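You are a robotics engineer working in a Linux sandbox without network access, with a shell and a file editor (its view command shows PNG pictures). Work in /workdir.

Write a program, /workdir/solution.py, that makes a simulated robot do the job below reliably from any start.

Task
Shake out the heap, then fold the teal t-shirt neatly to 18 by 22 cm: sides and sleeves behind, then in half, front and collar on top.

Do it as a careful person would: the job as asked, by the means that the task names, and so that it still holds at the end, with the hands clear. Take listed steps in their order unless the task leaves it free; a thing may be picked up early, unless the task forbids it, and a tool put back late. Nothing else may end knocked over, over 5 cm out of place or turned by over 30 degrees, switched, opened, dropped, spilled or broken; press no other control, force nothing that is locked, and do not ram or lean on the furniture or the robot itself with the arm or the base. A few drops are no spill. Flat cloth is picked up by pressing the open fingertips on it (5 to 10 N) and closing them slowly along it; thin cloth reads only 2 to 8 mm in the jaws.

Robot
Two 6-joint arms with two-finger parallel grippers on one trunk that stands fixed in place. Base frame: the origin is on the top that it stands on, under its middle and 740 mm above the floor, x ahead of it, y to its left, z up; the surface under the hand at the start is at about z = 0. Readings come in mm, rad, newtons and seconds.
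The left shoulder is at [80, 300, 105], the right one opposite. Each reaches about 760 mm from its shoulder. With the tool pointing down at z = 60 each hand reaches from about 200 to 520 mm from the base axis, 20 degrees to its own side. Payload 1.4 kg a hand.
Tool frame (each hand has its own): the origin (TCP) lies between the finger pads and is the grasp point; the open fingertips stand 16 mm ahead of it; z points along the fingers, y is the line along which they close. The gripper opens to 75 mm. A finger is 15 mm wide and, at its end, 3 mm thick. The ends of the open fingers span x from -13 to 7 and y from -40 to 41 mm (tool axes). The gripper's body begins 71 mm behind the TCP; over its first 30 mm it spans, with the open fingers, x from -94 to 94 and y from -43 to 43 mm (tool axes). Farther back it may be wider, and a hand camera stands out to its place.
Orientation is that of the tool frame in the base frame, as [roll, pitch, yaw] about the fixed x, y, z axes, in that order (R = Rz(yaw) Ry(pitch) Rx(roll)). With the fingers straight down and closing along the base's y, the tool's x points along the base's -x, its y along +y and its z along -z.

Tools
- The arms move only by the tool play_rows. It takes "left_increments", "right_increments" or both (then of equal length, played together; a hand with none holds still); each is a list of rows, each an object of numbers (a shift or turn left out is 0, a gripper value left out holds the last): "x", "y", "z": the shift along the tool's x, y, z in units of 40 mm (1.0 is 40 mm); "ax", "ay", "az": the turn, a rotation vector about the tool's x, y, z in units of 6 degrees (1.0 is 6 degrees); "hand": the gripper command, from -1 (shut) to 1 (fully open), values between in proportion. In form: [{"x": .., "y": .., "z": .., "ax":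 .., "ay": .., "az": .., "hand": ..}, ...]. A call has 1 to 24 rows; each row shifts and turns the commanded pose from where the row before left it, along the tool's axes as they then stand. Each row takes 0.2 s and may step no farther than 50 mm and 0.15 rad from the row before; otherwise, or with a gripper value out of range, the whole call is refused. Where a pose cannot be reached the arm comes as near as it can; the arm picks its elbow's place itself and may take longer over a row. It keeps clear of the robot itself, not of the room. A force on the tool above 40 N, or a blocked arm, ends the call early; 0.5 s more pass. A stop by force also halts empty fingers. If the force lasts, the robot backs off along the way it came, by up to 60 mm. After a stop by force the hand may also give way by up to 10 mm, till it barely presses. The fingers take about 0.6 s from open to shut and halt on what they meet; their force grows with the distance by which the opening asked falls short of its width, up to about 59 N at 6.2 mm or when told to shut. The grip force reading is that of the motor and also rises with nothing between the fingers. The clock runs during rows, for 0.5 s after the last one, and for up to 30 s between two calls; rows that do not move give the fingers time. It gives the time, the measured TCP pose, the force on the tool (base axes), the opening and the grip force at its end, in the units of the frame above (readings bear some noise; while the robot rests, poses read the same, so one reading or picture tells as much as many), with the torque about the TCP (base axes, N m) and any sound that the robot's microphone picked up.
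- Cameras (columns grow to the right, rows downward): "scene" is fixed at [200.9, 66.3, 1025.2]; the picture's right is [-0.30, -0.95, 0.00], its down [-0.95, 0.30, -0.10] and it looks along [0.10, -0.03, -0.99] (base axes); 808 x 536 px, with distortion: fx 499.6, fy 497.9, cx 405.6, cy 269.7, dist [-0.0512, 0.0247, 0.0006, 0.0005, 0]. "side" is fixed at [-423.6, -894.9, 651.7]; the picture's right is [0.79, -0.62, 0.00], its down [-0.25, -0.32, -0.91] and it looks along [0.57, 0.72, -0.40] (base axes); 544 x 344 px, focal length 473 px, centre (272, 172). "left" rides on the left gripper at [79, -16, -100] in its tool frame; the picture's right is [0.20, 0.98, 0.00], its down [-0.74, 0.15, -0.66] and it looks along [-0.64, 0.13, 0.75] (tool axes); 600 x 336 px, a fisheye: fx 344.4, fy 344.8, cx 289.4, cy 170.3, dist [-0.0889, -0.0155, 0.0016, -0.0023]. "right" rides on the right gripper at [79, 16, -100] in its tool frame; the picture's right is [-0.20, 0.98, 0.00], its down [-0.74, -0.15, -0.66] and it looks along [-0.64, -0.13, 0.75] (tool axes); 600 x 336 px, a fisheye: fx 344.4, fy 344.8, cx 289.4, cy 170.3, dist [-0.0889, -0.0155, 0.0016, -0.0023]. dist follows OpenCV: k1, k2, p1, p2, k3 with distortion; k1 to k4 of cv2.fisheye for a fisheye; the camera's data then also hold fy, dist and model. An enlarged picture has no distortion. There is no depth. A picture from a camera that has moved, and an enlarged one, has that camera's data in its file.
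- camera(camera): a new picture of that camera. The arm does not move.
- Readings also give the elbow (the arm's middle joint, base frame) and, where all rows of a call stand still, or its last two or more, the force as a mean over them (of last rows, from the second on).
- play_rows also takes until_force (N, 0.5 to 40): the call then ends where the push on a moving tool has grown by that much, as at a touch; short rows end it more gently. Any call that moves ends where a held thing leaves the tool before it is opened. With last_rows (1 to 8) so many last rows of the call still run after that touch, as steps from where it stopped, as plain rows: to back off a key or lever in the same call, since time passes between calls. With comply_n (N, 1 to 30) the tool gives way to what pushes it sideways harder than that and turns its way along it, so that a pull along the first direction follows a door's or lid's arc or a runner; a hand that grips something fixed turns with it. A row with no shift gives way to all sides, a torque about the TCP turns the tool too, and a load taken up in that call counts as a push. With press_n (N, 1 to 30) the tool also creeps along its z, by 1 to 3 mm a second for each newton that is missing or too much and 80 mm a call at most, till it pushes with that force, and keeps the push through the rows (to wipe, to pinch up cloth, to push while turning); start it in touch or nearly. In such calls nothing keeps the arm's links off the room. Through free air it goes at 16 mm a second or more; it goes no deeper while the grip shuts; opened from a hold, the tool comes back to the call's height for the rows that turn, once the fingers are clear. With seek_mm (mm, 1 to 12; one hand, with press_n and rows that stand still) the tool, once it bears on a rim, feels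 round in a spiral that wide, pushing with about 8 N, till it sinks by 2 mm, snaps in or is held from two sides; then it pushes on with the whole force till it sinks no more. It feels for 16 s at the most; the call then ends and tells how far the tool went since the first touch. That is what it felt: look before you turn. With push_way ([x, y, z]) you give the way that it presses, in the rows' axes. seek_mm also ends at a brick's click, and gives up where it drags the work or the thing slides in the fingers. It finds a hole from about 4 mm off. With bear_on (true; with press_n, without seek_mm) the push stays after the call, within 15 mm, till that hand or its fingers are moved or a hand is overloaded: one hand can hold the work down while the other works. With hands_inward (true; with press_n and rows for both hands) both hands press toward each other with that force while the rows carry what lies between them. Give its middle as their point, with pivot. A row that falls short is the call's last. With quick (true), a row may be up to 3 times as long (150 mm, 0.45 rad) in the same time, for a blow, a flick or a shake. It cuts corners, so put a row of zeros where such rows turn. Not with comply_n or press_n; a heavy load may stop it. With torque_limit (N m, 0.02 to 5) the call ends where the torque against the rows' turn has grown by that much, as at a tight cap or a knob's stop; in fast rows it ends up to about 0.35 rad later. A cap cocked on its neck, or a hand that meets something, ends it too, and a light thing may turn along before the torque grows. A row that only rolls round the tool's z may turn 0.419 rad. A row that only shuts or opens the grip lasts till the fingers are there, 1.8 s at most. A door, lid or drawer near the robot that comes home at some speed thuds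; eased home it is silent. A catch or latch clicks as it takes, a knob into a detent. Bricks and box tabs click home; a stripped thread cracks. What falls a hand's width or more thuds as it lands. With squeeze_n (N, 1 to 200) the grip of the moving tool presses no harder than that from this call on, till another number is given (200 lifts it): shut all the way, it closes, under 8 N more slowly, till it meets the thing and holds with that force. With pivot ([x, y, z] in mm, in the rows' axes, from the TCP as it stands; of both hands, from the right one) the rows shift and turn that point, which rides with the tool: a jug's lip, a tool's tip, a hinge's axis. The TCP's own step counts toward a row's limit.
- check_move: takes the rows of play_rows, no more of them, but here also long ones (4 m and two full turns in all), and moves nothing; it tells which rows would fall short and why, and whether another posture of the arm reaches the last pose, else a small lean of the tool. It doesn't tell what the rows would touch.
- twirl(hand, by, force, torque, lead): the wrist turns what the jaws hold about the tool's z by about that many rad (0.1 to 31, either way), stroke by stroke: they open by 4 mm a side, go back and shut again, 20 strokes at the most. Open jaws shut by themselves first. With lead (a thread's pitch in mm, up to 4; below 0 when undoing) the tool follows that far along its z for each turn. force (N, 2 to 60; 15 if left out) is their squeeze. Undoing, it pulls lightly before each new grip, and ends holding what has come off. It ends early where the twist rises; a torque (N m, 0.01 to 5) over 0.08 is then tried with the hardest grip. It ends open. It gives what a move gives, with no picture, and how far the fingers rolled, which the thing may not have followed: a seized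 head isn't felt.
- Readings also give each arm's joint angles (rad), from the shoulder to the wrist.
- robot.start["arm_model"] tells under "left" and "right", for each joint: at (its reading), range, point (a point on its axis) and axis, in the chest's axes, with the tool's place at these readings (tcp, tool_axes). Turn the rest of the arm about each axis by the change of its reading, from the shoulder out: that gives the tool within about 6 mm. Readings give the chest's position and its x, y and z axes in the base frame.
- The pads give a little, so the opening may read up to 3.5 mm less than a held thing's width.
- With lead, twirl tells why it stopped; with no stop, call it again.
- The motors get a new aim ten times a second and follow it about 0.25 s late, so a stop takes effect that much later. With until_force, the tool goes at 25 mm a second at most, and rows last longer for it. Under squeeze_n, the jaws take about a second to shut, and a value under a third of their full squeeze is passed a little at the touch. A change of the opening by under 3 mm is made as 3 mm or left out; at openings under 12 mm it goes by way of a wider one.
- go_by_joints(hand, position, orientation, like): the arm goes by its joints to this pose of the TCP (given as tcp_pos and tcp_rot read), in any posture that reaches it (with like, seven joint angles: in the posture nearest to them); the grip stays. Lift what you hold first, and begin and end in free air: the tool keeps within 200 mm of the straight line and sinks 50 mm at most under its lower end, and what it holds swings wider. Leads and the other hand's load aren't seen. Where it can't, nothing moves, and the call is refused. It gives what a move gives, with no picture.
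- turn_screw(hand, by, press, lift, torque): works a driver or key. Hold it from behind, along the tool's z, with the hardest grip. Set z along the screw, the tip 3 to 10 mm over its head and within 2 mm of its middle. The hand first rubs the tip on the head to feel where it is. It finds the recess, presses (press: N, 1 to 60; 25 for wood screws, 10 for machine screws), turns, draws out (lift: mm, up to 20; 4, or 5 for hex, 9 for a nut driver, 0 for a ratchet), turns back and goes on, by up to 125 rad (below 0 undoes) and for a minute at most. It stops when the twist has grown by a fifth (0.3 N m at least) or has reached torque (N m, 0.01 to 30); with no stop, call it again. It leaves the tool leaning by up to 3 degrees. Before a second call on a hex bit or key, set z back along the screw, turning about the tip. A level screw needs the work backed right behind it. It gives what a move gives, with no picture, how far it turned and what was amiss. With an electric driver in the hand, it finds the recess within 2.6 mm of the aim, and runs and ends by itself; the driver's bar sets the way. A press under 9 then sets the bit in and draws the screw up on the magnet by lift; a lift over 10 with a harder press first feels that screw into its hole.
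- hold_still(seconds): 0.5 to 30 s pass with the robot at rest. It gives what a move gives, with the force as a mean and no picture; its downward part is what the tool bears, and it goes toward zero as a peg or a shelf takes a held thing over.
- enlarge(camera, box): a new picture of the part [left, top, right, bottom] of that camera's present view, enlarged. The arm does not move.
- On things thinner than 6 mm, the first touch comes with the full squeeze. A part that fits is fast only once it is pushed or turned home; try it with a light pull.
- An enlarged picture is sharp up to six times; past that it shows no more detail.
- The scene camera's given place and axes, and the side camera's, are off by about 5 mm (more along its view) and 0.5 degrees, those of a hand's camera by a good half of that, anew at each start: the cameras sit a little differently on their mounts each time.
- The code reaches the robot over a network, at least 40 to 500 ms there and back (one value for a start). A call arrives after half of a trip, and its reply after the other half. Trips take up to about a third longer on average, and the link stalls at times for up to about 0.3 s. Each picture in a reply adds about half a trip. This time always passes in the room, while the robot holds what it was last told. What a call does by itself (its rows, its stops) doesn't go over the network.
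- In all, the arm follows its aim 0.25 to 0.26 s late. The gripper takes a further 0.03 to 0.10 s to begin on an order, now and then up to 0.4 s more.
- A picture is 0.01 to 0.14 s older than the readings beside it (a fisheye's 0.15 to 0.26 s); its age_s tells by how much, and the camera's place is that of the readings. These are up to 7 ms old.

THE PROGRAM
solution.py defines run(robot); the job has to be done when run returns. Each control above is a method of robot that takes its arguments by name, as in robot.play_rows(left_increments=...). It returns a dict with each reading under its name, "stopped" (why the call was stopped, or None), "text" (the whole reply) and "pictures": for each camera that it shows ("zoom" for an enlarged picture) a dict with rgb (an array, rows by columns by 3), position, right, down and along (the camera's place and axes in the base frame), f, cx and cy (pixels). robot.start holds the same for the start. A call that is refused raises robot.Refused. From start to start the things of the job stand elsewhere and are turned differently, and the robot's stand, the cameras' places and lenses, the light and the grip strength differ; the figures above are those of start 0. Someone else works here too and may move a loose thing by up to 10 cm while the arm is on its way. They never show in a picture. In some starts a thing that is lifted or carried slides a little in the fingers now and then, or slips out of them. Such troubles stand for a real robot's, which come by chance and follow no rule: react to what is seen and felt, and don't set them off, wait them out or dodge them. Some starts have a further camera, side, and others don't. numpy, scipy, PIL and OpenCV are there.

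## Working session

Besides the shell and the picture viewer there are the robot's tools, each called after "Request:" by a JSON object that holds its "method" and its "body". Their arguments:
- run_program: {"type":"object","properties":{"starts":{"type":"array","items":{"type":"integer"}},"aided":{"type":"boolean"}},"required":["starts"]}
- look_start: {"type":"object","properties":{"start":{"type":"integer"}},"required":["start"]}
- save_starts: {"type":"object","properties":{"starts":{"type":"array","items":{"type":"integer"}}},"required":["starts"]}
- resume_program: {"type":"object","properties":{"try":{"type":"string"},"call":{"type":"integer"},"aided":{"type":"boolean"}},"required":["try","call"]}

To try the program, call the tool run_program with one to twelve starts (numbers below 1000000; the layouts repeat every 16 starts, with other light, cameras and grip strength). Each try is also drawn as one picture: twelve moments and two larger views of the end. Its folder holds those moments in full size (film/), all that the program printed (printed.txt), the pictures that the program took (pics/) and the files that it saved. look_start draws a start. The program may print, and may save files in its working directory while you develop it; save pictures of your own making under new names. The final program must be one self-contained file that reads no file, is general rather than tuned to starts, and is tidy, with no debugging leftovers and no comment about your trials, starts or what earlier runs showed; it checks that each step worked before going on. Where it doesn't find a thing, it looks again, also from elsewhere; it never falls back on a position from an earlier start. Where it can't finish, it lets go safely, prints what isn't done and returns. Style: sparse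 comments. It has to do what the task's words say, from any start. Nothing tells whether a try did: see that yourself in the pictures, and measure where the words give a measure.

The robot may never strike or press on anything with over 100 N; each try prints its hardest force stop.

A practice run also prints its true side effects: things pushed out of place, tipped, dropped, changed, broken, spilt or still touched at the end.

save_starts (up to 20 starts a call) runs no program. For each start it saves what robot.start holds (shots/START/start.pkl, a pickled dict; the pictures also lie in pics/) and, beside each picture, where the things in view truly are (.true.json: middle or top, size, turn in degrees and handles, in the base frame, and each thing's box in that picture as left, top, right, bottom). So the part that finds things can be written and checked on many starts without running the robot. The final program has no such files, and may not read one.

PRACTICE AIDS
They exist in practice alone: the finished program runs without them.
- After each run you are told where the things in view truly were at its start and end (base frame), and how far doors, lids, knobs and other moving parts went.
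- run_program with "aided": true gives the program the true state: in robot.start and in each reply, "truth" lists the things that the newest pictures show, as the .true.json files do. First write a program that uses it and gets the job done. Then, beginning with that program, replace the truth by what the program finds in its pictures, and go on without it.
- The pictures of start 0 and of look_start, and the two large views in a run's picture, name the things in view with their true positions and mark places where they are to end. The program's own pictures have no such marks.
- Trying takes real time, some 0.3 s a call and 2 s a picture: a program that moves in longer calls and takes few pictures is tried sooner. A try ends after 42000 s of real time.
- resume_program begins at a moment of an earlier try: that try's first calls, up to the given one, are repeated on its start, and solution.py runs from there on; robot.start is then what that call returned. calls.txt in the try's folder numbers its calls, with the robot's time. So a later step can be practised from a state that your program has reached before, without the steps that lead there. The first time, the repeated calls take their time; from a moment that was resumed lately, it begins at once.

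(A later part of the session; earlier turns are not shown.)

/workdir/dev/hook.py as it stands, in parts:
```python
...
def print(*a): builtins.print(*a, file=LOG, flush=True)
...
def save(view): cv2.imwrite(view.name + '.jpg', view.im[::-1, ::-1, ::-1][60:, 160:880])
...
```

```bash
cd /workdir; grep -E "grasp|pinch" runs/040_start171/log.txt | head -50 | cut -c1-200; cat runs/040_start171/printed.txt; echo; grep -E "grasp|pinch|take_strip" runs/039_start139/log.txt | tail -40 | cut -c1-200; tail -30 runs/040_start155/log.txt | head -20| cut -c1-220
```

```text
    pinch left [182.05 -10.86] closing 8 fingers [ 0. -0. -1.]
#3 [5.7|18] grasp l [181  -9  87] e[-1  2  2] F[-2  4 -2] o49.9 f0 t-0
#5 [8.2|51] grasp l [183 -15   4] e[ 1 -4 11] F[-1 -3  9] o49.7 f0 t-0
#6 [14.3|277] grasp l [188 -15   3] e[ 6 -5 10] F[ 1 -1  5] o2.9 f16 t1
    pinch right [211.02 -88.42] closing 130 fingers [ 0.  0. -1.]
#10 [25.4|538] grasp r [208 -91  86] e[-3 -2  1] F[0 0 0] o40.0 f0 t0
#11 [27.2|579] grasp r [212 -86   4] e[ 0  3 11] F[-1  0  8] o39.8 f0 t0
#12 [29.8|655] grasp r [214 -87   4] e[ 2  2 11] F[0 0 9] o4.2 f57 t-0
    pinch left [190.29  59.08] closing 55 fingers [ 0. -0. -1.]
#17 [43.0|1007] grasp l [190  62  88] e[0 3 3] F[-2  3 -1] o40.0 f0 t-0
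#18 [44.7|1045] grasp l [192  55   3] e[ 2 -3 10] F[ 1 -1  8] o39.8 f0 t-1
#19 [46.2|1082] grasp l [188  53   3] e[-1 -5 10] F[ 0 -2  6] o2.6 f57 t-2
    pinch right [ 306.95 -132.81] closing 136 fingers [ 0.  0. -1.]
#27 [62.5|1500] grasp r [ 309 -132   91] e[2 0 6] F[0 0 2] o29.9 f0 t0
#28 [64.2|1541] grasp r [ 309 -131    2] e[2 1 9] F[1 0 5] o29.9 f0 t0
#29 [70.4|1697] grasp r [ 308 -130    2] e[ 2  2 12] F[0 1 7] o3.5 f17 t0
    pinch left [285.72 103.44] closing 45 fingers [ 0. -0. -1.]
    pinch right [ 290.13 -175.02] closing 135 fingers [ 0.  0. -1.]
#37 [87.5|1991] grasp l [284 105  87] e[-1  2  2] F[-2  4 -2] o39.8 f0 t-0 | r [ 286 -176   84] e[-4 -1 -1] F[-1 -1 -1] o40.0 f0 t0
#39 [89.9|2006] grasp l [287 100   2] e[ 1 -4  9] F[ 2 -2  6] o39.8 f0 t-0 | r [ 291 -174    2] e[1 2 9] F[-1  1  8] o40.0 f0 t0
#40 [96.1|2155] grasp l [283  98   2] e[-3 -6 10] F[ 1 -2  6] o2.4 f12 t-2 | r [ 291 -173    2] e[0 3 9] F[0 0 7] o3.7 f16 t0
    pinch left [378.1 197.3] closing 47 fingers [ 0.15 -0.11 -0.98]
    pinch right [117.49 154.28] closing 90 fingers [-0.29 -0.08 -0.95]
#49 [116.7|2516] grasp l [374 200  61] e[-5  3  1] F[-3  1 -1] o36.1 f0 t1 | r [120 151  61] e[ 3 -3  1] F[0 1 1] o35.6 f0 t2
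#51 [118.9|2537] grasp l [381 197   7] e[ 4  1 14] F[0 0 9] o36.1 f0 t2 | r [116 155  10] e[ 2  0 17] F[-1 -4  4] o35.6 f0 t-3
#52 [121.0|2603] grasp l [378 192   7] e[ 0 -3 14] F[ 0 -1  8] o3.1 f55 t1 | r [115 151  10] e[ 1 -3 20] F[-2 -4  4] o2.2 f57 t-4
    pinch right [ 361.18 -199.22] closing 129 fingers [ 0.16  0.1  -0.98]
    pinch left [ 104.4  -131.14] closing 87 fingers [-0.29  0.09 -0.95]
#58 [132.3|2786] grasp l [ 107 -130   62] e[3 1 2] F[-3  5 -2] o36.1 f0 t-0 | r [ 358 -202   61] e[-3 -3  1] F[-1  0 -1] o35.9 f0 t-1
#60 [134.6|2804] grasp l [ 104 -136    6] e[ 2 -4 13] F[ 2 -2  4] o35.9 f0 t3 | r [ 364 -198    2] e[3 0 9] F[ 1 -1  5] o35.9 f0 t-2
#61 [136.1|2842] grasp l [ 103 -138    4] e[ 1 -7 16] F[ 1 -2  5] o0.0 f43 t2 | r [ 365 -196    1] e[ 4  2 11] F[0 0 6] o2.0 f57 t-2
#62 [138.1|2878] grasp l [  98 -128    6] e[-4 -2 13] F[ 3 -5  5] o35.9 f0 t-1 | r [ 362 -196    8] e[2 2 5] F[-1  0  1] o2.0 f57 t-1
#63 [140.2|2922] grasp l [  97 -131    5] e[-5 -4 16] F[ 1 -2  6] o2.9 f56 t-2
    pinch left [474.35  56.99] closing 45 fingers [ 0.4  -0.4  -0.83]
    pinch right [452.88 -71.47] closing 123 fingers [ 0.47  0.3  -0.83]
#71 [152.6|3087] grasp l [473  59  62] e[-1  2  2] F[-3  1 -1] o36.1 f0 t0 | r [450 -76  62] e[-3 -4  2] F[-3 -1  0] o35.4 f0 t0
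#73 [154.8|3105] grasp l [486  47  22] e[12 -9 29] F[0 1 7] o36.1 f0 t0 | r [457 -69   3] e[ 5  1 10] F[0 1 2] o35.4 f0 t0
#74 [157.1|3163] grasp l [486  42  23] e[ 12 -14  30] F[0 0 7] o0.0 f44 t-0 | r [462 -64   1] e[10  6 17] F[-2  1  4] o2.9 f56 t0
#75 [159.1|3229] grasp l [458  41  19] e[-12 -12  26] F[-5  0 13] o35.4 f0 t-7 | r [455 -68  12] e[3 2 9] F[ 0 -1  2] o2.9 f57 t0
#76 [160.6|3281] grasp l [471  49  18] e[ 0 -5 25] F[-4  3  8] o0.0 f39 t-5
#77 [162.6|3329] grasp l [470  50  19] e[ 2 -1 26] F[-2  2 12] o35.9 f0 t-1 | r [454 -69  11] e[2 1 8] F[1 1 1] o2.9 f57 t0
#78 [164.1|3367] grasp l [480  55  19] e[13  5 26] F[-1  2  8] o0.0 f44 t1
#79 [165.4|3401] grasp l [465  55  25] e[-2  4 -8] F[-2  0 -1] o0.0 f44 t-1 | r [450 -71  34] e[-2 -1 -9] F[ 0  0 -2] o2.9 f56 t0
    pinch left [482.61  43.14] closing 41 fingers [ 0.4  -0.44 -0.81]
    pinch right [452.8  -83.67] closing 119 fingers [ 0.49  0.27 -0.83]
#82 [171.7|3446] grasp l [482  47  62] e[-1  4  2] F[-4  2 -1] o35.6 f0 t1 | r [448 -84  61] e[-4 -1  1] F[-3 -1 -1] o36.1 f0 t0
#84 [174.0|3464] grasp l [494  34  23] e[13 -7 30] F[ 0  1 10] o35.4 f0 t2 | r [458 -81   3] e[ 4  4 10] F[1 1 2] o36.1 f0 t0
#85 [176.1|3510] grasp l [491  29  23] e[ 10 -12  30] F[-1  0  7] o0.0 f44 t1 | r [463 -78   2] e[ 9  8 18] F[-1  0  3] o2.4 f58 t0
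#86 [178.0|3559] grasp l [475  36  21] e[-3 -2 28] F[-5  3 13] o35.6 f0 t-3 | r [455 -83  12] e[1 3 9] F[-1  1  1] o2.4 f56 t0
#87 [179.7|3605] grasp l [487  40  21] e[ 9  2 28] F[-2  4  9] o0.0 f44 t-1

    pinch left [254.13 135.87] closing 45 fingers [ 0. -0. -1.]
    pinch right [ 246.56 -135.57] closing 135 fingers [ 0.  0. -1.]
#71 [177.7|4864] grasp l [249 137  87] e[-5  1  2] F[0 0 0] o40.0 f0 t-0 | r [ 242 -136   83] e[-4  0 -2] F[-2 -2 -1] o40.0 f0 t0
#73 [179.8|4876] grasp l [257 133   1] e[ 1 -4  8] F[-1  0  6] o40.0 f0 t-0 | r [ 249 -132    2] e[0 5 9] F[1 2 7] o40.0 f0 t0
#74 [185.8|4973] grasp l [253 131   2] e[-3 -7 10] F[ 0 -2  7] o2.3 f21 t-2 | r [ 250 -133    2] e[2 4 9] F[1 1 8] o4.6 f18 t0
    pinch left [384.04 189.48] closing 46 fingers [ 0.15 -0.12 -0.98]
    pinch right [124.43 148.45] closing 88 fingers [-0.3  -0.07 -0.95]
#85 [204.8|5164] grasp l [381 194  64] e[-3  4  4] F[-2  1  0] o36.0 f0 t2 | r [127 148  62] e[2 0 2] F[-2 -6 -2] o36.0 f0 t2
#87 [206.7|5177] grasp l [386 188   6] e[ 2  1 13] F[1 0 9] o36.0 f0 t2 | r [122 149   9] e[ 0  0 16] F[ 1 -1  4] o36.0 f1 t-4
#88 [208.5|5201] grasp l [392 191   6] e[ 9  5 13] F[2 0 6] o0.0 f44 t4 | r [121 148  10] e[-1 -1 20] F[ 0 -5  5] o2.0 f57 t-4
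#89 [210.2|5223] grasp l [384 181   8] e[ 2  0 15] F[ 1 -1 11] o36.0 f0 t6 | r [122 151  13] e[ 0  2 10] F[1 0 1] o2.0 f57 t-4
#90 [211.8|5248] grasp l [384 180   7] e[ 1 -2 14] F[ 0 -1  8] o2.0 f57 t6
    pinch right [ 359.58 -187.49] closing 128 fingers [ 0.16  0.1  -0.98]
    pinch left [ 103.94 -131.52] closing 85 fingers [-0.29  0.1  -0.95]
#97 [223.0|5350] grasp l [ 112 -144   62] e[  8 -12   2] F[ 0 -1  0] o35.7 f0 t-3 | r [ 355 -190   62] e[-5 -3  2] F[-2  0 -1] o36.0 f0 t-1
#99 [224.8|5364] grasp l [ 101 -136    6] e[ 3 -3 13] F[ 3 -5  6] o35.7 f0 t3 | r [ 361 -187    4] e[ 2  0 11] F[-1 -1  9] o36.0 f0 t-2
#100 [226.8|5405] grasp l [  98 -134    5] e[ 1 -2 14] F[ 1 -2  4] o2.0 f57 t4 | r [ 361 -184    3] e[ 2  3 10] F[1 0 6] o3.2 f57 t-1
#106    v20_take_strip area 62904 print 0 open 0.44 top 53.0 [[66, -41, 15], [63, 34, 16], [399, 18, 19], [336, -43, 28], [478, -11, 2]]
    pinch left [474.22  55.31] closing 41 fingers [ 0.34 -0.4  -0.85]
    pinch right [463.83 -74.27] closing 131 fingers [ 0.4   0.34 -0.85]
#108 [237.6|5517] grasp l [473  60  64] e[-1  4  4] F[-4  1  0] o36.2 f0 t0 | r [461 -80  61] e[-2 -6  1] F[-1 -1 -1] o35.7 f0 t-0
#110 [239.5|5529] grasp l [482  48  19] e[ 9 -5 26] F[1 0 8] o36.5 f0 t1 | r [468 -71   4] e[ 6  0 11] F[-2 -2  2] o35.7 f0 t-1
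#111 [241.1|5550] grasp l [481  42  20] e[  8 -10  27] F[-1  2  8] o0.0 f40 t0 | r [472 -67   3] e[10  4 18] F[0 0 3] o2.3 f57 t-1
#112 [242.9|5573] grasp l [470  49  18] e[ 1 -1 25] F[-3  1 11] o35.7 f0 t-3 | r [465 -70  13] e[ 3  0 10] F[0 0 3] o2.3 f57 t-0
#113 [244.5|5595] grasp l [479  49  17] e[ 9 -1 24] F[0 2 8] o0.0 f43 t-2
#114 [246.3|5619] grasp l [470  47  17] e[ 4  0 24] F[-1  2 10] o35.7 f0 t-1 | r [463 -71  11] e[ 1 -1  8] F[1 1 2] o2.3 f57 t-0
#115 [247.7|5639] grasp l [477  48  17] e[11  1 24] F[0 1 9] o0.0 f44 t0
#116 [248.9|5655] grasp l [466  54  25] e[ 0  7 -8] F[-2  0 -1] o0.0 f44 t-1 | r [458 -74  30] e[ -3  -3 -13] F[ 1  1 -3] o2.3 f57 t0
#118    v21_take_strip area 63168 print 0 open 0.44 top 52.0 [[78, -39, 15], [74, 34, 17], [410, 8, 20], [344, -53, 25], [487, -28, 2]]
    pinch left [487.37  38.82] closing 38 fingers [ 0.38 -0.45 -0.81]
    pinch right [455.32 -88.31] closing 128 fingers [ 0.42  0.33 -0.85]
#120 [254.9|5688] grasp l [482  42  62] e[-5  4  2] F[-3  2 -1] o36.0 f0 t2 | r [451 -91  62] e[-4 -3  2] F[-3 -2  0] o35.7 f0 t-0
#122 [256.8|5700] grasp l [493  34  21] e[ 6 -5 28] F[-2  3  9] o35.7 f0 t2 | r [458 -87   4] e[ 2  1 11] F[ 0 -1  1] o35.7 f0 t-0
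#123 [258.1|5724] grasp l [495  26  23] e[  8 -12  30] F[0 1 6] o1.7 f57 t2 | r [463 -84   3] e[ 8  4 18] F[0 0 3] o2.9 f56 t-0
    pinch left [120.95  87.28] closing 32 fingers [ 0. -0. -1.]
#130 [269.8|5819] grasp l [117  88  83] e[-3  1 -2] F[ 0  3 -1] o49.6 f0 t0
#132 [271.8|5829] grasp l [122  83   3] e[-2 -5 10] F[ 1 -1  8] o49.6 f0 t-0
#133 [273.4|5847] grasp l [117  82   3] e[-7 -6 10] F[-1 -2  9] o0.0 f44 t-2
#134 [275.1|5866] grasp l [127  81   3] e[ 1 -3 10] F[ 0 -2 12] o49.6 f0 t-5
#135 [276.9|5885] grasp l [123  80   2] e[-3 -4  9] F[ 1 -1  7] o2.6 f58 t-6
#92    v21_take_tail area 34598 print 427 open 0.28 top 121.0 [[277, 78, 3], [314, 139, 2], [247, 229, 20], [214, 7, 2], [248, 217, 2]]
    pinch right [223.35  25.73] closing 171 fingers [ 0.  0. -1.]
#93 [194.1|4009] grasp r [222  25  86] e[-1 -1  1] F[-2 -5 -2] o39.8 f0 t0
#94 [195.8|4040] grasp r [223  28   5] e[-1  3 12] F[0 0 6] o39.8 f0 t0
#95 [201.9|4154] grasp r [224  28   4] e[ 0  2 14] F[1 2 8] o3.8 f19 t0
#96 [204.0|4198] let_go l [291 410 163] e[ 1  0 -2] F[-2 -2 -2] o75.1 f0 t-0
#97 [208.7|4307] take_tail r [262 200 537] e[ 2  0 -3] F[-1 -2 -3] o3.6 f18 t0
Traceback (most recent call last):
  File "solution.py", line 1236, in run
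    try: experiment(Spy(robot))
         ~~~~~~~~~~^^^^^^^^^^^^
  File "solution.py", line 1243, in experiment
    full_run(robot)
    ~~~~~~~~^^^^^^^
  File "solution.py", line 1129, in run
    stage()
    ~~~~~^^
  File "solution.py", line 830, in shake_out
    self.take_tail(holding[0])
    ~~~~~~~~~~~~~~^^^^^^^^^^^^
```

View /workdir/runs/040_start171/film.png

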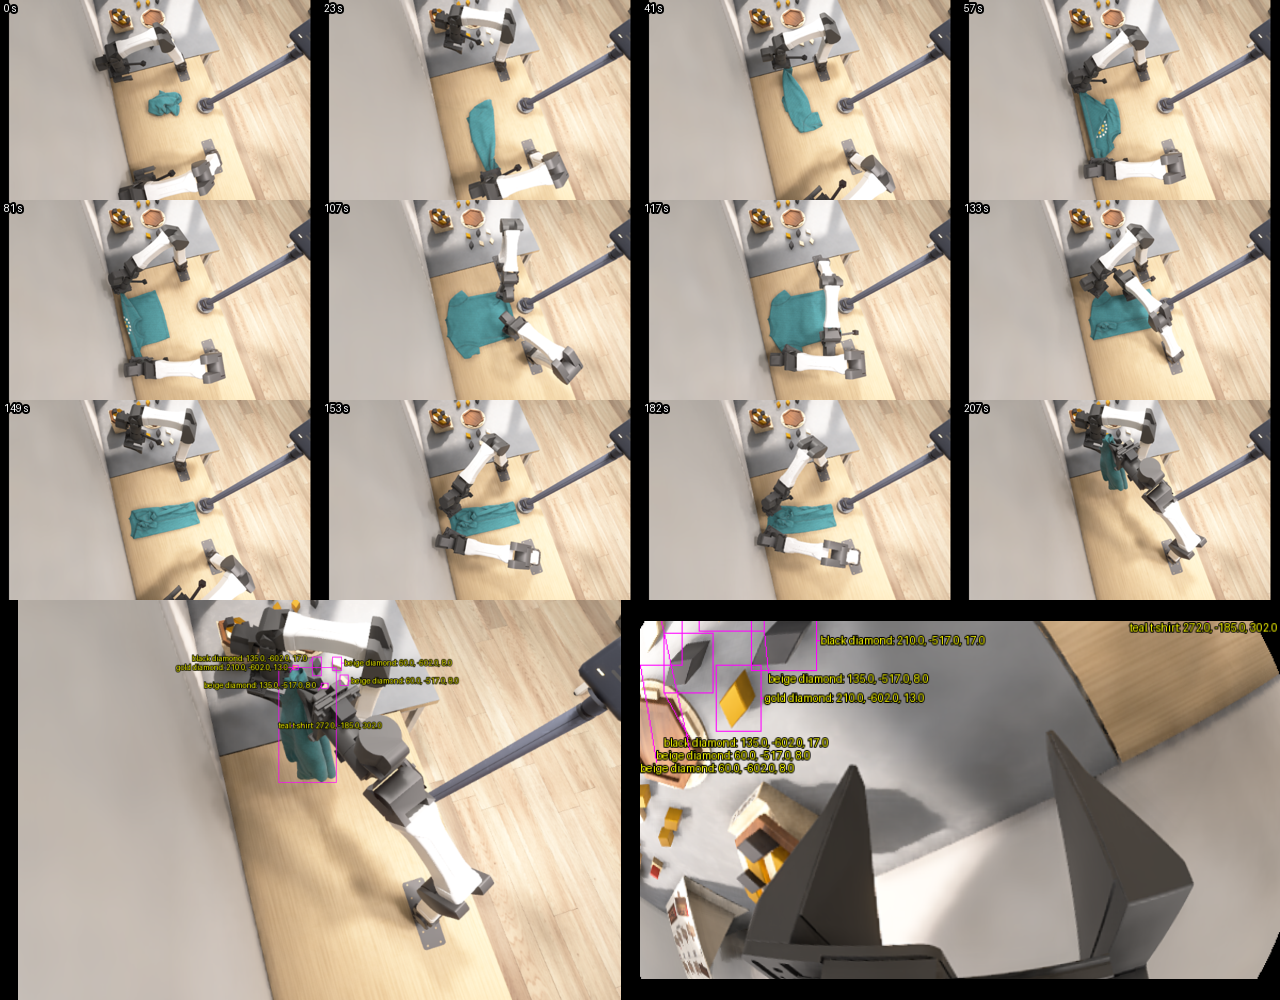

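```bash
cd /workdir; for d in runs/03[6-9]_* runs/040_*; do [ -f $d/log.txt ] && awk -v d=$(basename $d) '/v[0-9]+_take_strip/{f=1;n=0} f&&/grasp/{n++; if(n==2||n==3) print d, $0; if(n>=3) f=0}' $d/log.txt | sed 's/\[[0-9.]*|[0-9]*\] grasp//' | cut -c1-170; done; ls runs/040_start171/film
```

```text
036_start137 #5  l [479  71   0] e[4 2 7] F[0 0 1] o35.7 f0 t1 | r [486 -50  12] e[11  2 19] F[0 0 2] o36.1 f0 t-0
036_start137 #6  l [484  66  -2] e[ 9 -3 17] F[0 1 4] o1.5 f52 t1 | r [486 -48  12] e[11  5 19] F[1 0 3] o2.3 f52 t0
037_start114 #7  l [301  70   9] e[ 0 -2 16] F[-1  1  8] o35.6 f0 t-0 | r [319 -75  15] e[11  2 22] F[-1 -2 13] o35.9 f0 t0
037_start114 #8  l [302  66  10] e[ 1 -6 17] F[-1  1  6] o0.0 f46 t-1 | r [317 -69  16] e[ 9  8 23] F[-1 -1 11] o0.0 f44 t2
039_start138 #75  l [463  66   8] e[ 9 -2 15] F[-1  1  4] o35.5 f1 t1 | r [467 -57  12] e[ 6  3 19] F[0 0 4] o35.9 f0 t-1
039_start138 #76  l [464  62   7] e[10 -6 19] F[-1  1  4] o2.5 f52 t0 | r [468 -54  12] e[ 7  6 19] F[-1  0  4] o2.5 f51 t-0
039_start139 #110  l [482  48  19] e[ 9 -5 26] F[1 0 8] o36.5 f0 t1 | r [468 -71   4] e[ 6  0 11] F[-2 -2  2] o35.7 f0 t-1
039_start139 #111  l [481  42  20] e[  8 -10  27] F[-1  2  8] o0.0 f40 t0 | r [472 -67   3] e[10  4 18] F[0 0 3] o2.3 f57 t-1
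039_start139 #122  l [493  34  21] e[ 6 -5 28] F[-2  3  9] o35.7 f0 t2 | r [458 -87   4] e[ 2  1 11] F[ 0 -1  1] o35.7 f0 t-0
039_start139 #123  l [495  26  23] e[  8 -12  30] F[0 1 6] o1.7 f57 t2 | r [463 -84   3] e[ 8  4 18] F[0 0 3] o2.9 f56 t-0
039_start140 #74  l [490  72  13] e[ 9 -2 20] F[-1  1  5] o35.9 f0 t1 | r [493 -48  15] e[10  5 22] F[0 0 6] o35.5 f0 t-1
039_start140 #75  l [489  70  13] e[ 8 -4 20] F[-2 -1  4] o1.9 f51 t0 | r [491 -47  14] e[ 9  6 21] F[0 1 4] o0.7 f50 t-1
039_start142 #76  l [496  58  15] e[11 -1 22] F[0 0 5] o35.6 f1 t1 | r [474 -66   0] e[ 2 -2  7] F[0 1 2] o35.6 f0 t-0
039_start142 #77  l [495  56  15] e[10 -4 22] F[-1  0  4] o2.3 f60 t0 | r [479 -61  -1] e[ 7  3 16] F[-1  0  4] o2.5 f60 t-0
039_start143 #74  l [479  85  10] e[ 8 -1 17] F[ 0 -1  3] o36.0 f1 t1 | r [487 -38   8] e[ 5  1 15] F[ 0 -1  3] o36.0 f0 t-1
039_start143 #75  l [481  82   9] e[10 -4 19] F[-2  0  5] o2.2 f50 t1 | r [487 -36   7] e[ 5  3 17] F[0 0 1] o0.0 f38 t-1
039_start144 #75  l [477  63  14] e[ 7 -5 21] F[-1  0  5] o35.7 f0 t1 | r [470 -59   8] e[ 7  0 15] F[0 0 1] o36.0 f0 t-1
039_start144 #76  l [476  62  13] e[ 6 -6 20] F[ 0 -1  3] o1.6 f59 t0 | r [471 -57   8] e[ 7  3 19] F[ 0 -1  3] o2.9 f58 t-0
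039_start147 #74  l [470  63  10] e[ 8  0 17] F[0 1 2] o35.9 f0 t1 | r [469 -57   9] e[ 5  6 16] F[-1  0  4] o35.7 f0 t-1
039_start147 #75  l [470  60  10] e[ 9 -3 18] F[1 0 3] o2.8 f51 t1 | r [471 -53   9] e[ 7 10 19] F[0 0 3] o1.9 f51 t-0
039_start149 #135  l [476  74  11] e[ 9 -2 18] F[1 0 5] o35.9 f0 t1 | r [476 -47  16] e[ 7  5 23] F[ 0 -1  3] o35.9 f0 t-1
039_start149 #136  l [476  73  10] e[ 9 -3 18] F[-1  2  5] o2.0 f54 t1 | r [477 -45  16] e[ 8  8 23] F[0 0 5] o2.3 f54 t-0
039_start210 #82  l [297  42  28] e[5 1 6] F[ 1 -1  1] o35.8 f0 t-0 | r [305 -74  59] e[0 0 0] F[-1 -2  1] o35.6 f0 t-0
039_start210 #90  l [294  43  27] e[-1  0  5] F[0 0 0] o35.8 f0 t-0 | r [308 -70  57] e[0 0 0] F[-1  0  0] o36.0 f0 t-0
040_start155 #71  l [485  50  22] e[13 -8 29] F[-1  0  8] o36.0 f0 t0 | r [472 -68   4] e[ 6 -1 11] F[2 0 1] o35.8 f0 t-0
040_start155 #72  l [486  46  23] e[ 13 -13  30] F[0 0 6] o2.5 f57 t-0 | r [475 -64   2] e[10  4 17] F[ 0 -1  3] o2.7 f56 t-0
040_start160 #101  l [475  59  15] e[10 -3 22] F[-1  1  6] o35.8 f0 t1 | r [467 -62   7] e[ 6  1 14] F[1 0 3] o35.8 f0 t-0
040_start160     if self.try_grasp(grip, inward, view):
040_start171 #73  l [486  47  22] e[12 -9 29] F[0 1 7] o36.1 f0 t0 | r [457 -69   3] e[ 5  1 10] F[0 1 2] o35.4 f0 t0
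040_start171 #74  l [486  42  23] e[ 12 -14  30] F[0 0 7] o0.0 f44 t-0 | r [462 -64   1] e[10  6 17] F[-2  1  4] o2.9 f56 t0
040_start171 #84  l [494  34  23] e[13 -7 30] F[ 0  1 10] o35.4 f0 t2 | r [458 -81   3] e[ 4  4 10] F[1 1 2] o36.1 f0 t0
040_start171 #85  l [491  29  23] e[ 10 -12  30] F[-1  0  7] o0.0 f44 t1 | r [463 -78   2] e[ 9  8 18] F[-1  0  3] o2.4 f58 t0
040_start226 #88  l [312  78  11] e[10 -3 12] F[-1  0  4] o35.7 f0 t0 | r [318 -36  20] e[ 5  7 21] F[ 0 -1 11] o35.7 f0 t-0
040_start226 #89  l [314  71  11] e[ 12 -10  17] F[-1  2  8] o2.7 f7 t0 | r [315 -30  21] e[ 2 13 22] F[ 0 -1 11] o0.0 f45 t1
040_start226     self.grasp(grip, {side: heading(closing - np.pi / 2) for side, (_, closing) in targets.items()}, seen)
040_start226   File "solution.py", line 1198, in grasp
040_start242 #78  l [306  57  11] e[ 7 -5 12] F[-1  0  4] o35.6 f0 t0 | r [304 -48  21] e[ 6 10 22] F[-2 -3 10] o36.0 f0 t0
040_start242 #79  l [308  49  11] e[  9 -13  19] F[-2  2  8] o2.5 f12 t-0 | r [301 -43  22] e[ 3 15 23] F[-3  0 11] o0.0 f46 t1
040_start242 #96  l [356  86   3] e[ 2 -5 10] F[ 2 -1  6] o49.7 f0 t-1
040_start242 #97  l [355  88   2] e[ 1 -3 12] F[ 1 -1  6] o4.0 f24 t-1
040_start274 #77  l [299  64  12] e[ 5 -7 13] F[-1  1  6] o36.0 f0 t0 | r [302 -58  20] e[ 7  6 21] F[-1 -2 13] o36.0 f0 t-0
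040_start274 #78  l [300  60  12] e[  6 -11  15] F[-1  0  6] o4.6 f14 t-0 | r [299 -52  20] e[ 3 12 21] F[-2 -3 12] o0.0 f28 t1
00_0s.png
01_23s.png
02_41s.png
03_57s.png
04_81s.png
05_107s.png
06_117s.png
07_133s.png
08_149s.png
09_153s.png
10_182s.png
11_207s.png
```

```bash
cd /workdir; python3 -c "
from PIL import Image
for n in ['09_153s','10_182s']:
    im=Image.open(f'runs/040_start171/film/{n}.png'); print(im.size)
a=Image.open('runs/040_start171/film/09_153s.png').crop((270,200,480,440)).resize((840,960),Image.LANCZOS)
b=Image.open('runs/040_start171/film/10_182s.png').crop((270,200,480,440)).resize((840,960),Image.LANCZOS)
c=Image.new('RGB',(1680,960)); c.paste(a,(0,0)); c.paste(b,(840,0)); c.save('tmp.png')
"; ls runs/040_start171/pics | tail -20; cat dev/top.py
```

```text
(640, 400)
(640, 400)
077_scene.json
077_scene.png
079_scene.json
079_scene.png
080_scene.json
080_scene.png
081_scene.json
081_scene.png
082_scene.json
082_scene.png
084_scene.json
084_scene.png
094_scene.json
094_scene.png
096_scene.json
096_scene.png
107_scene.json
107_scene.png
109_scene.json
109_scene.png
"""metric top views with a grid from saved zooms: top.py out.png cols pkl..."""
import sys,pickle,os
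exec(open('/workdir/dev/part1.py').read())
def top(f,k=1.15,x0=30,x1=570,y=240):
    d=pickle.load(open(f,'rb')); run=os.path.dirname(f); no=int(run.split('_start')[-1])
    pic=d.get('zoom',d['scene']); ov=Overhead(d['scene'])
    first=sorted(g for g in os.listdir(run) if g.endswith('.pkl'))[0]
    X,Y=np.meshgrid(np.arange(x1,x0,-1/k),np.arange(y,-y,-1/k),indexing='ij')
    got={}
    class O(Overhead):
        def set_up(s,p,shift,scale): got['c']=shift,scale; Overhead.set_up(s,p,shift,scale)
    O(pickle.load(open(os.path.join(run,first),'rb'))['scene']); shift,scale=got['c']
    z=(X+1j*Y)*scale+shift; P=np.dstack([z.real,z.imag,np.full(X.shape,8.)])
    im=cv2.remap(d['scene']['rgb'],project(d['scene'],P),None,cv2.INTER_CUBIC)
    if 'zoom' in d: cv2.remap(pic['rgb'],project(pic,P),None,cv2.INTER_CUBIC,dst=im,borderMode=cv2.BORDER_TRANSPARENT)
    im=np.ascontiguousarray(im[...,::-1])
    for x in range(50,x1,50):
        for yy in range(-200,201,50): cv2.drawMarker(im,(int((y-yy)*k),int((x1-x)*k)),(0,0,255) if yy==0 or x%100==0 and yy%100==0 else (0,0,0),cv2.MARKER_CROSS,5)
        if x%100==0: cv2.putText(im,str(x),(2,int((x1-x)*k)+4),0,.4,(0,0,160))
    cv2.putText(im,os.path.basename(run)+'/'+os.path.basename(f)[:-4],(2,12),0,.45,(0,0,255)); return im
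ims=[top(f) for f in sys.argv[3:]]; c=int(sys.argv[2]); ims+=[ims[0]*0]*(-len(ims)%c)
cv2.imwrite(sys.argv[1],np.vstack([np.hstack(ims[i:i+c]) for i in range(0,len(ims),c)]))
```

View /workdir/tmp.png

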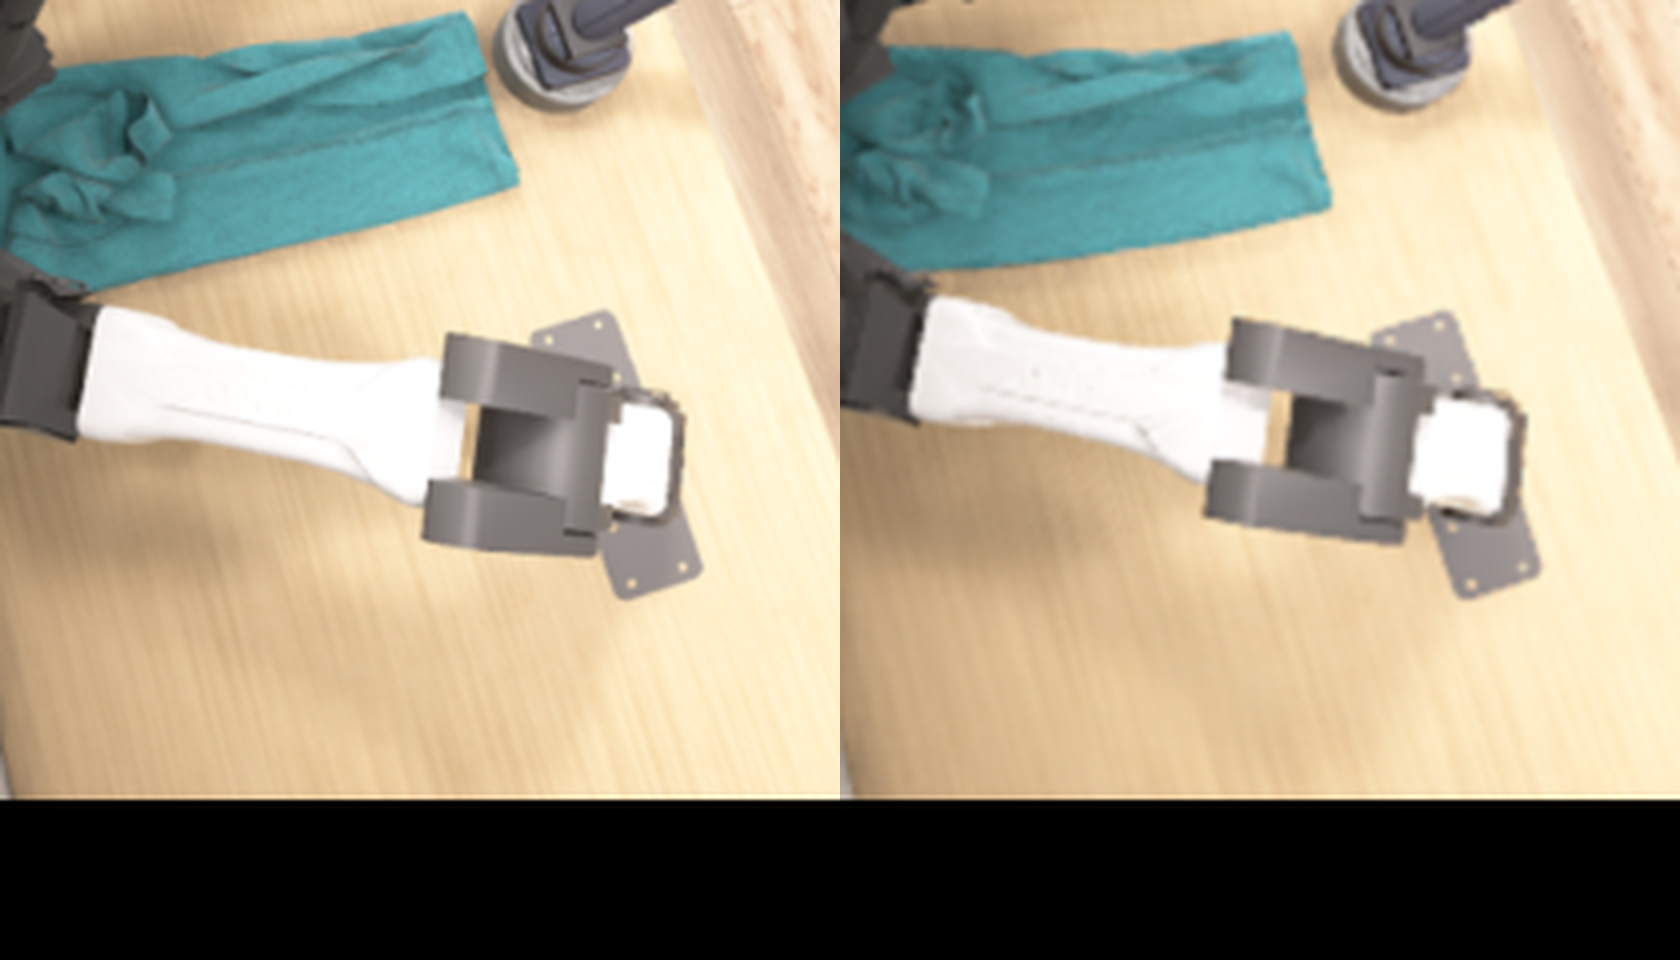

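```bash
cd /workdir; python3 -c "
from PIL import Image
a=Image.open('runs/040_start171/film/09_153s.png').crop((210,170,350,330)).resize((770,880),Image.LANCZOS)
b=Image.open('runs/040_start171/film/10_182s.png').crop((210,170,350,330)).resize((770,880),Image.LANCZOS)
c=Image.new('RGB',(1540,880)); c.paste(a,(0,0)); c.paste(b,(770,0)); c.save('tmp.png')
"; python3 dev/top.py tmp2.png 3 runs/040_start171/v17*.pkl runs/040_start171/v18*.pkl runs/040_start171/v19*.pkl runs/040_start155/v17*.pkl runs/040_start155/v18*.pkl runs/040_start155/v19*.pkl; grep -A22 v17_take runs/040_start155/log.txt | cut -c1-220
```

```text
#68    v17_take_strip area 71828 print 0 open 0.5 top 48.0 [[54, -35, 11], [74, 37, 15], [393, 39, 32], [383, -41, 19], [479, -10, 2]]
frame [60.54 16.59] [ 1.   -0.03] 433.5571755892317
   side left [88. 88. 87. 87. 87. 87. 87. 85. 84. 84. 83. 83. 83. 82. 83. 82. 77.]
   side right [89. 89. 87. 84. 85. 86. 88. 88. 87. 86. 84. 81. 81. 81. 82. 83. 84.]
    pinch left [473.07  59.46] closing 49 fingers [ 0.42 -0.36 -0.83]
    pinch right [466.92 -70.41] closing 127 fingers [ 0.44  0.34 -0.83]
#69 [147.1|2878] grasp l [472  62  62] e[-1  2  2] F[-4  3 -1] o36.0 f0 t-0 | r [465 -75  61] e[-2 -5  1] F[-3 -2 -1] o35.8 f0 t-0
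#71 [149.2|2895] grasp l [485  50  22] e[13 -8 29] F[-1  0  8] o36.0 f0 t0 | r [472 -68   4] e[ 6 -1 11] F[2 0 1] o35.8 f0 t-0
#72 [150.7|2933] grasp l [486  46  23] e[ 13 -13  30] F[0 0 6] o2.5 f57 t-0 | r [475 -64   2] e[10  4 17] F[ 0 -1  3] o2.7 f56 t-0
#73 [153.0|2986] fold_in_half l [486  46  81] e[  0   1 -11] F[-1  1 -2] o2.5 f57 t-1 | r [474 -65  82] e[ -1  -1 -10] F[-1  0 -2] o2.7 f57 t0
#74    v18_fold_in_half area 68942 print 0 open 0.47 top 93.0 [[80, -34, 11], [101, 34, 15], [410, 26, 50], [399, -49, 60], [491, -14, 63]]
frame [87.83 13.65] [ 1.   -0.04] 444.6157950144152
   side left [88. 88. 87. 86. 86. 85. 85. 84. 82. 81. 80. 80. 80. 85. 91.]
   side right [87. 88. 85. 83. 84. 86. 88. 89. 90. 88. 84. 80. 76. 74.]
   halffold ((-70, 26, 8), -10) {'left': array([406.,  47.]), 'right': array([403., -65.])}
    ? arms apart (11, 'row', 17, 'balls', 5, 5)
    ? arms apart (12, 'row', 15, 'balls', 5, 5)
#76 [158.1|3161] fold_in_half l [120  49  31] e[  6 -15  13] F[ 0 -2  3] o2.3 f57 t7 | r [116 -47  27] e[4 8 9] F[0 3 1] o2.7 f57 t-7
    ? arms apart (12, 'row', 0, 'balls', 5, 5)
#77 [164.0|3339] withdraw l [118  54  27] e[  4 -10   9] F[0 0 1] o22.3 f0 t7 | r [115 -50  24] e[3 6 6] F[1 0 0] o21.8 f0 t-7
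    ? arms apart (11, 'row', 0, 'balls', 5, 5)
#78 [165.2|3373] withdraw l [99 52 25] e[  6 -13  10] F[ 1 -2  3] o22.3 f0 t8 | r [ 91 -52  19] e[1 3 4] F[2 0 0] o21.8 f0 t-7
#79 [167.0|3415] withdraw l [95 89 81] e[ 1  2 -4] F[ 0 -1 -2] o22.3 f0 t1 | r [ 93 -78  82] e[ 1 -1 -3] F[ 0 -1 -1] o21.8 f0 t-1
```

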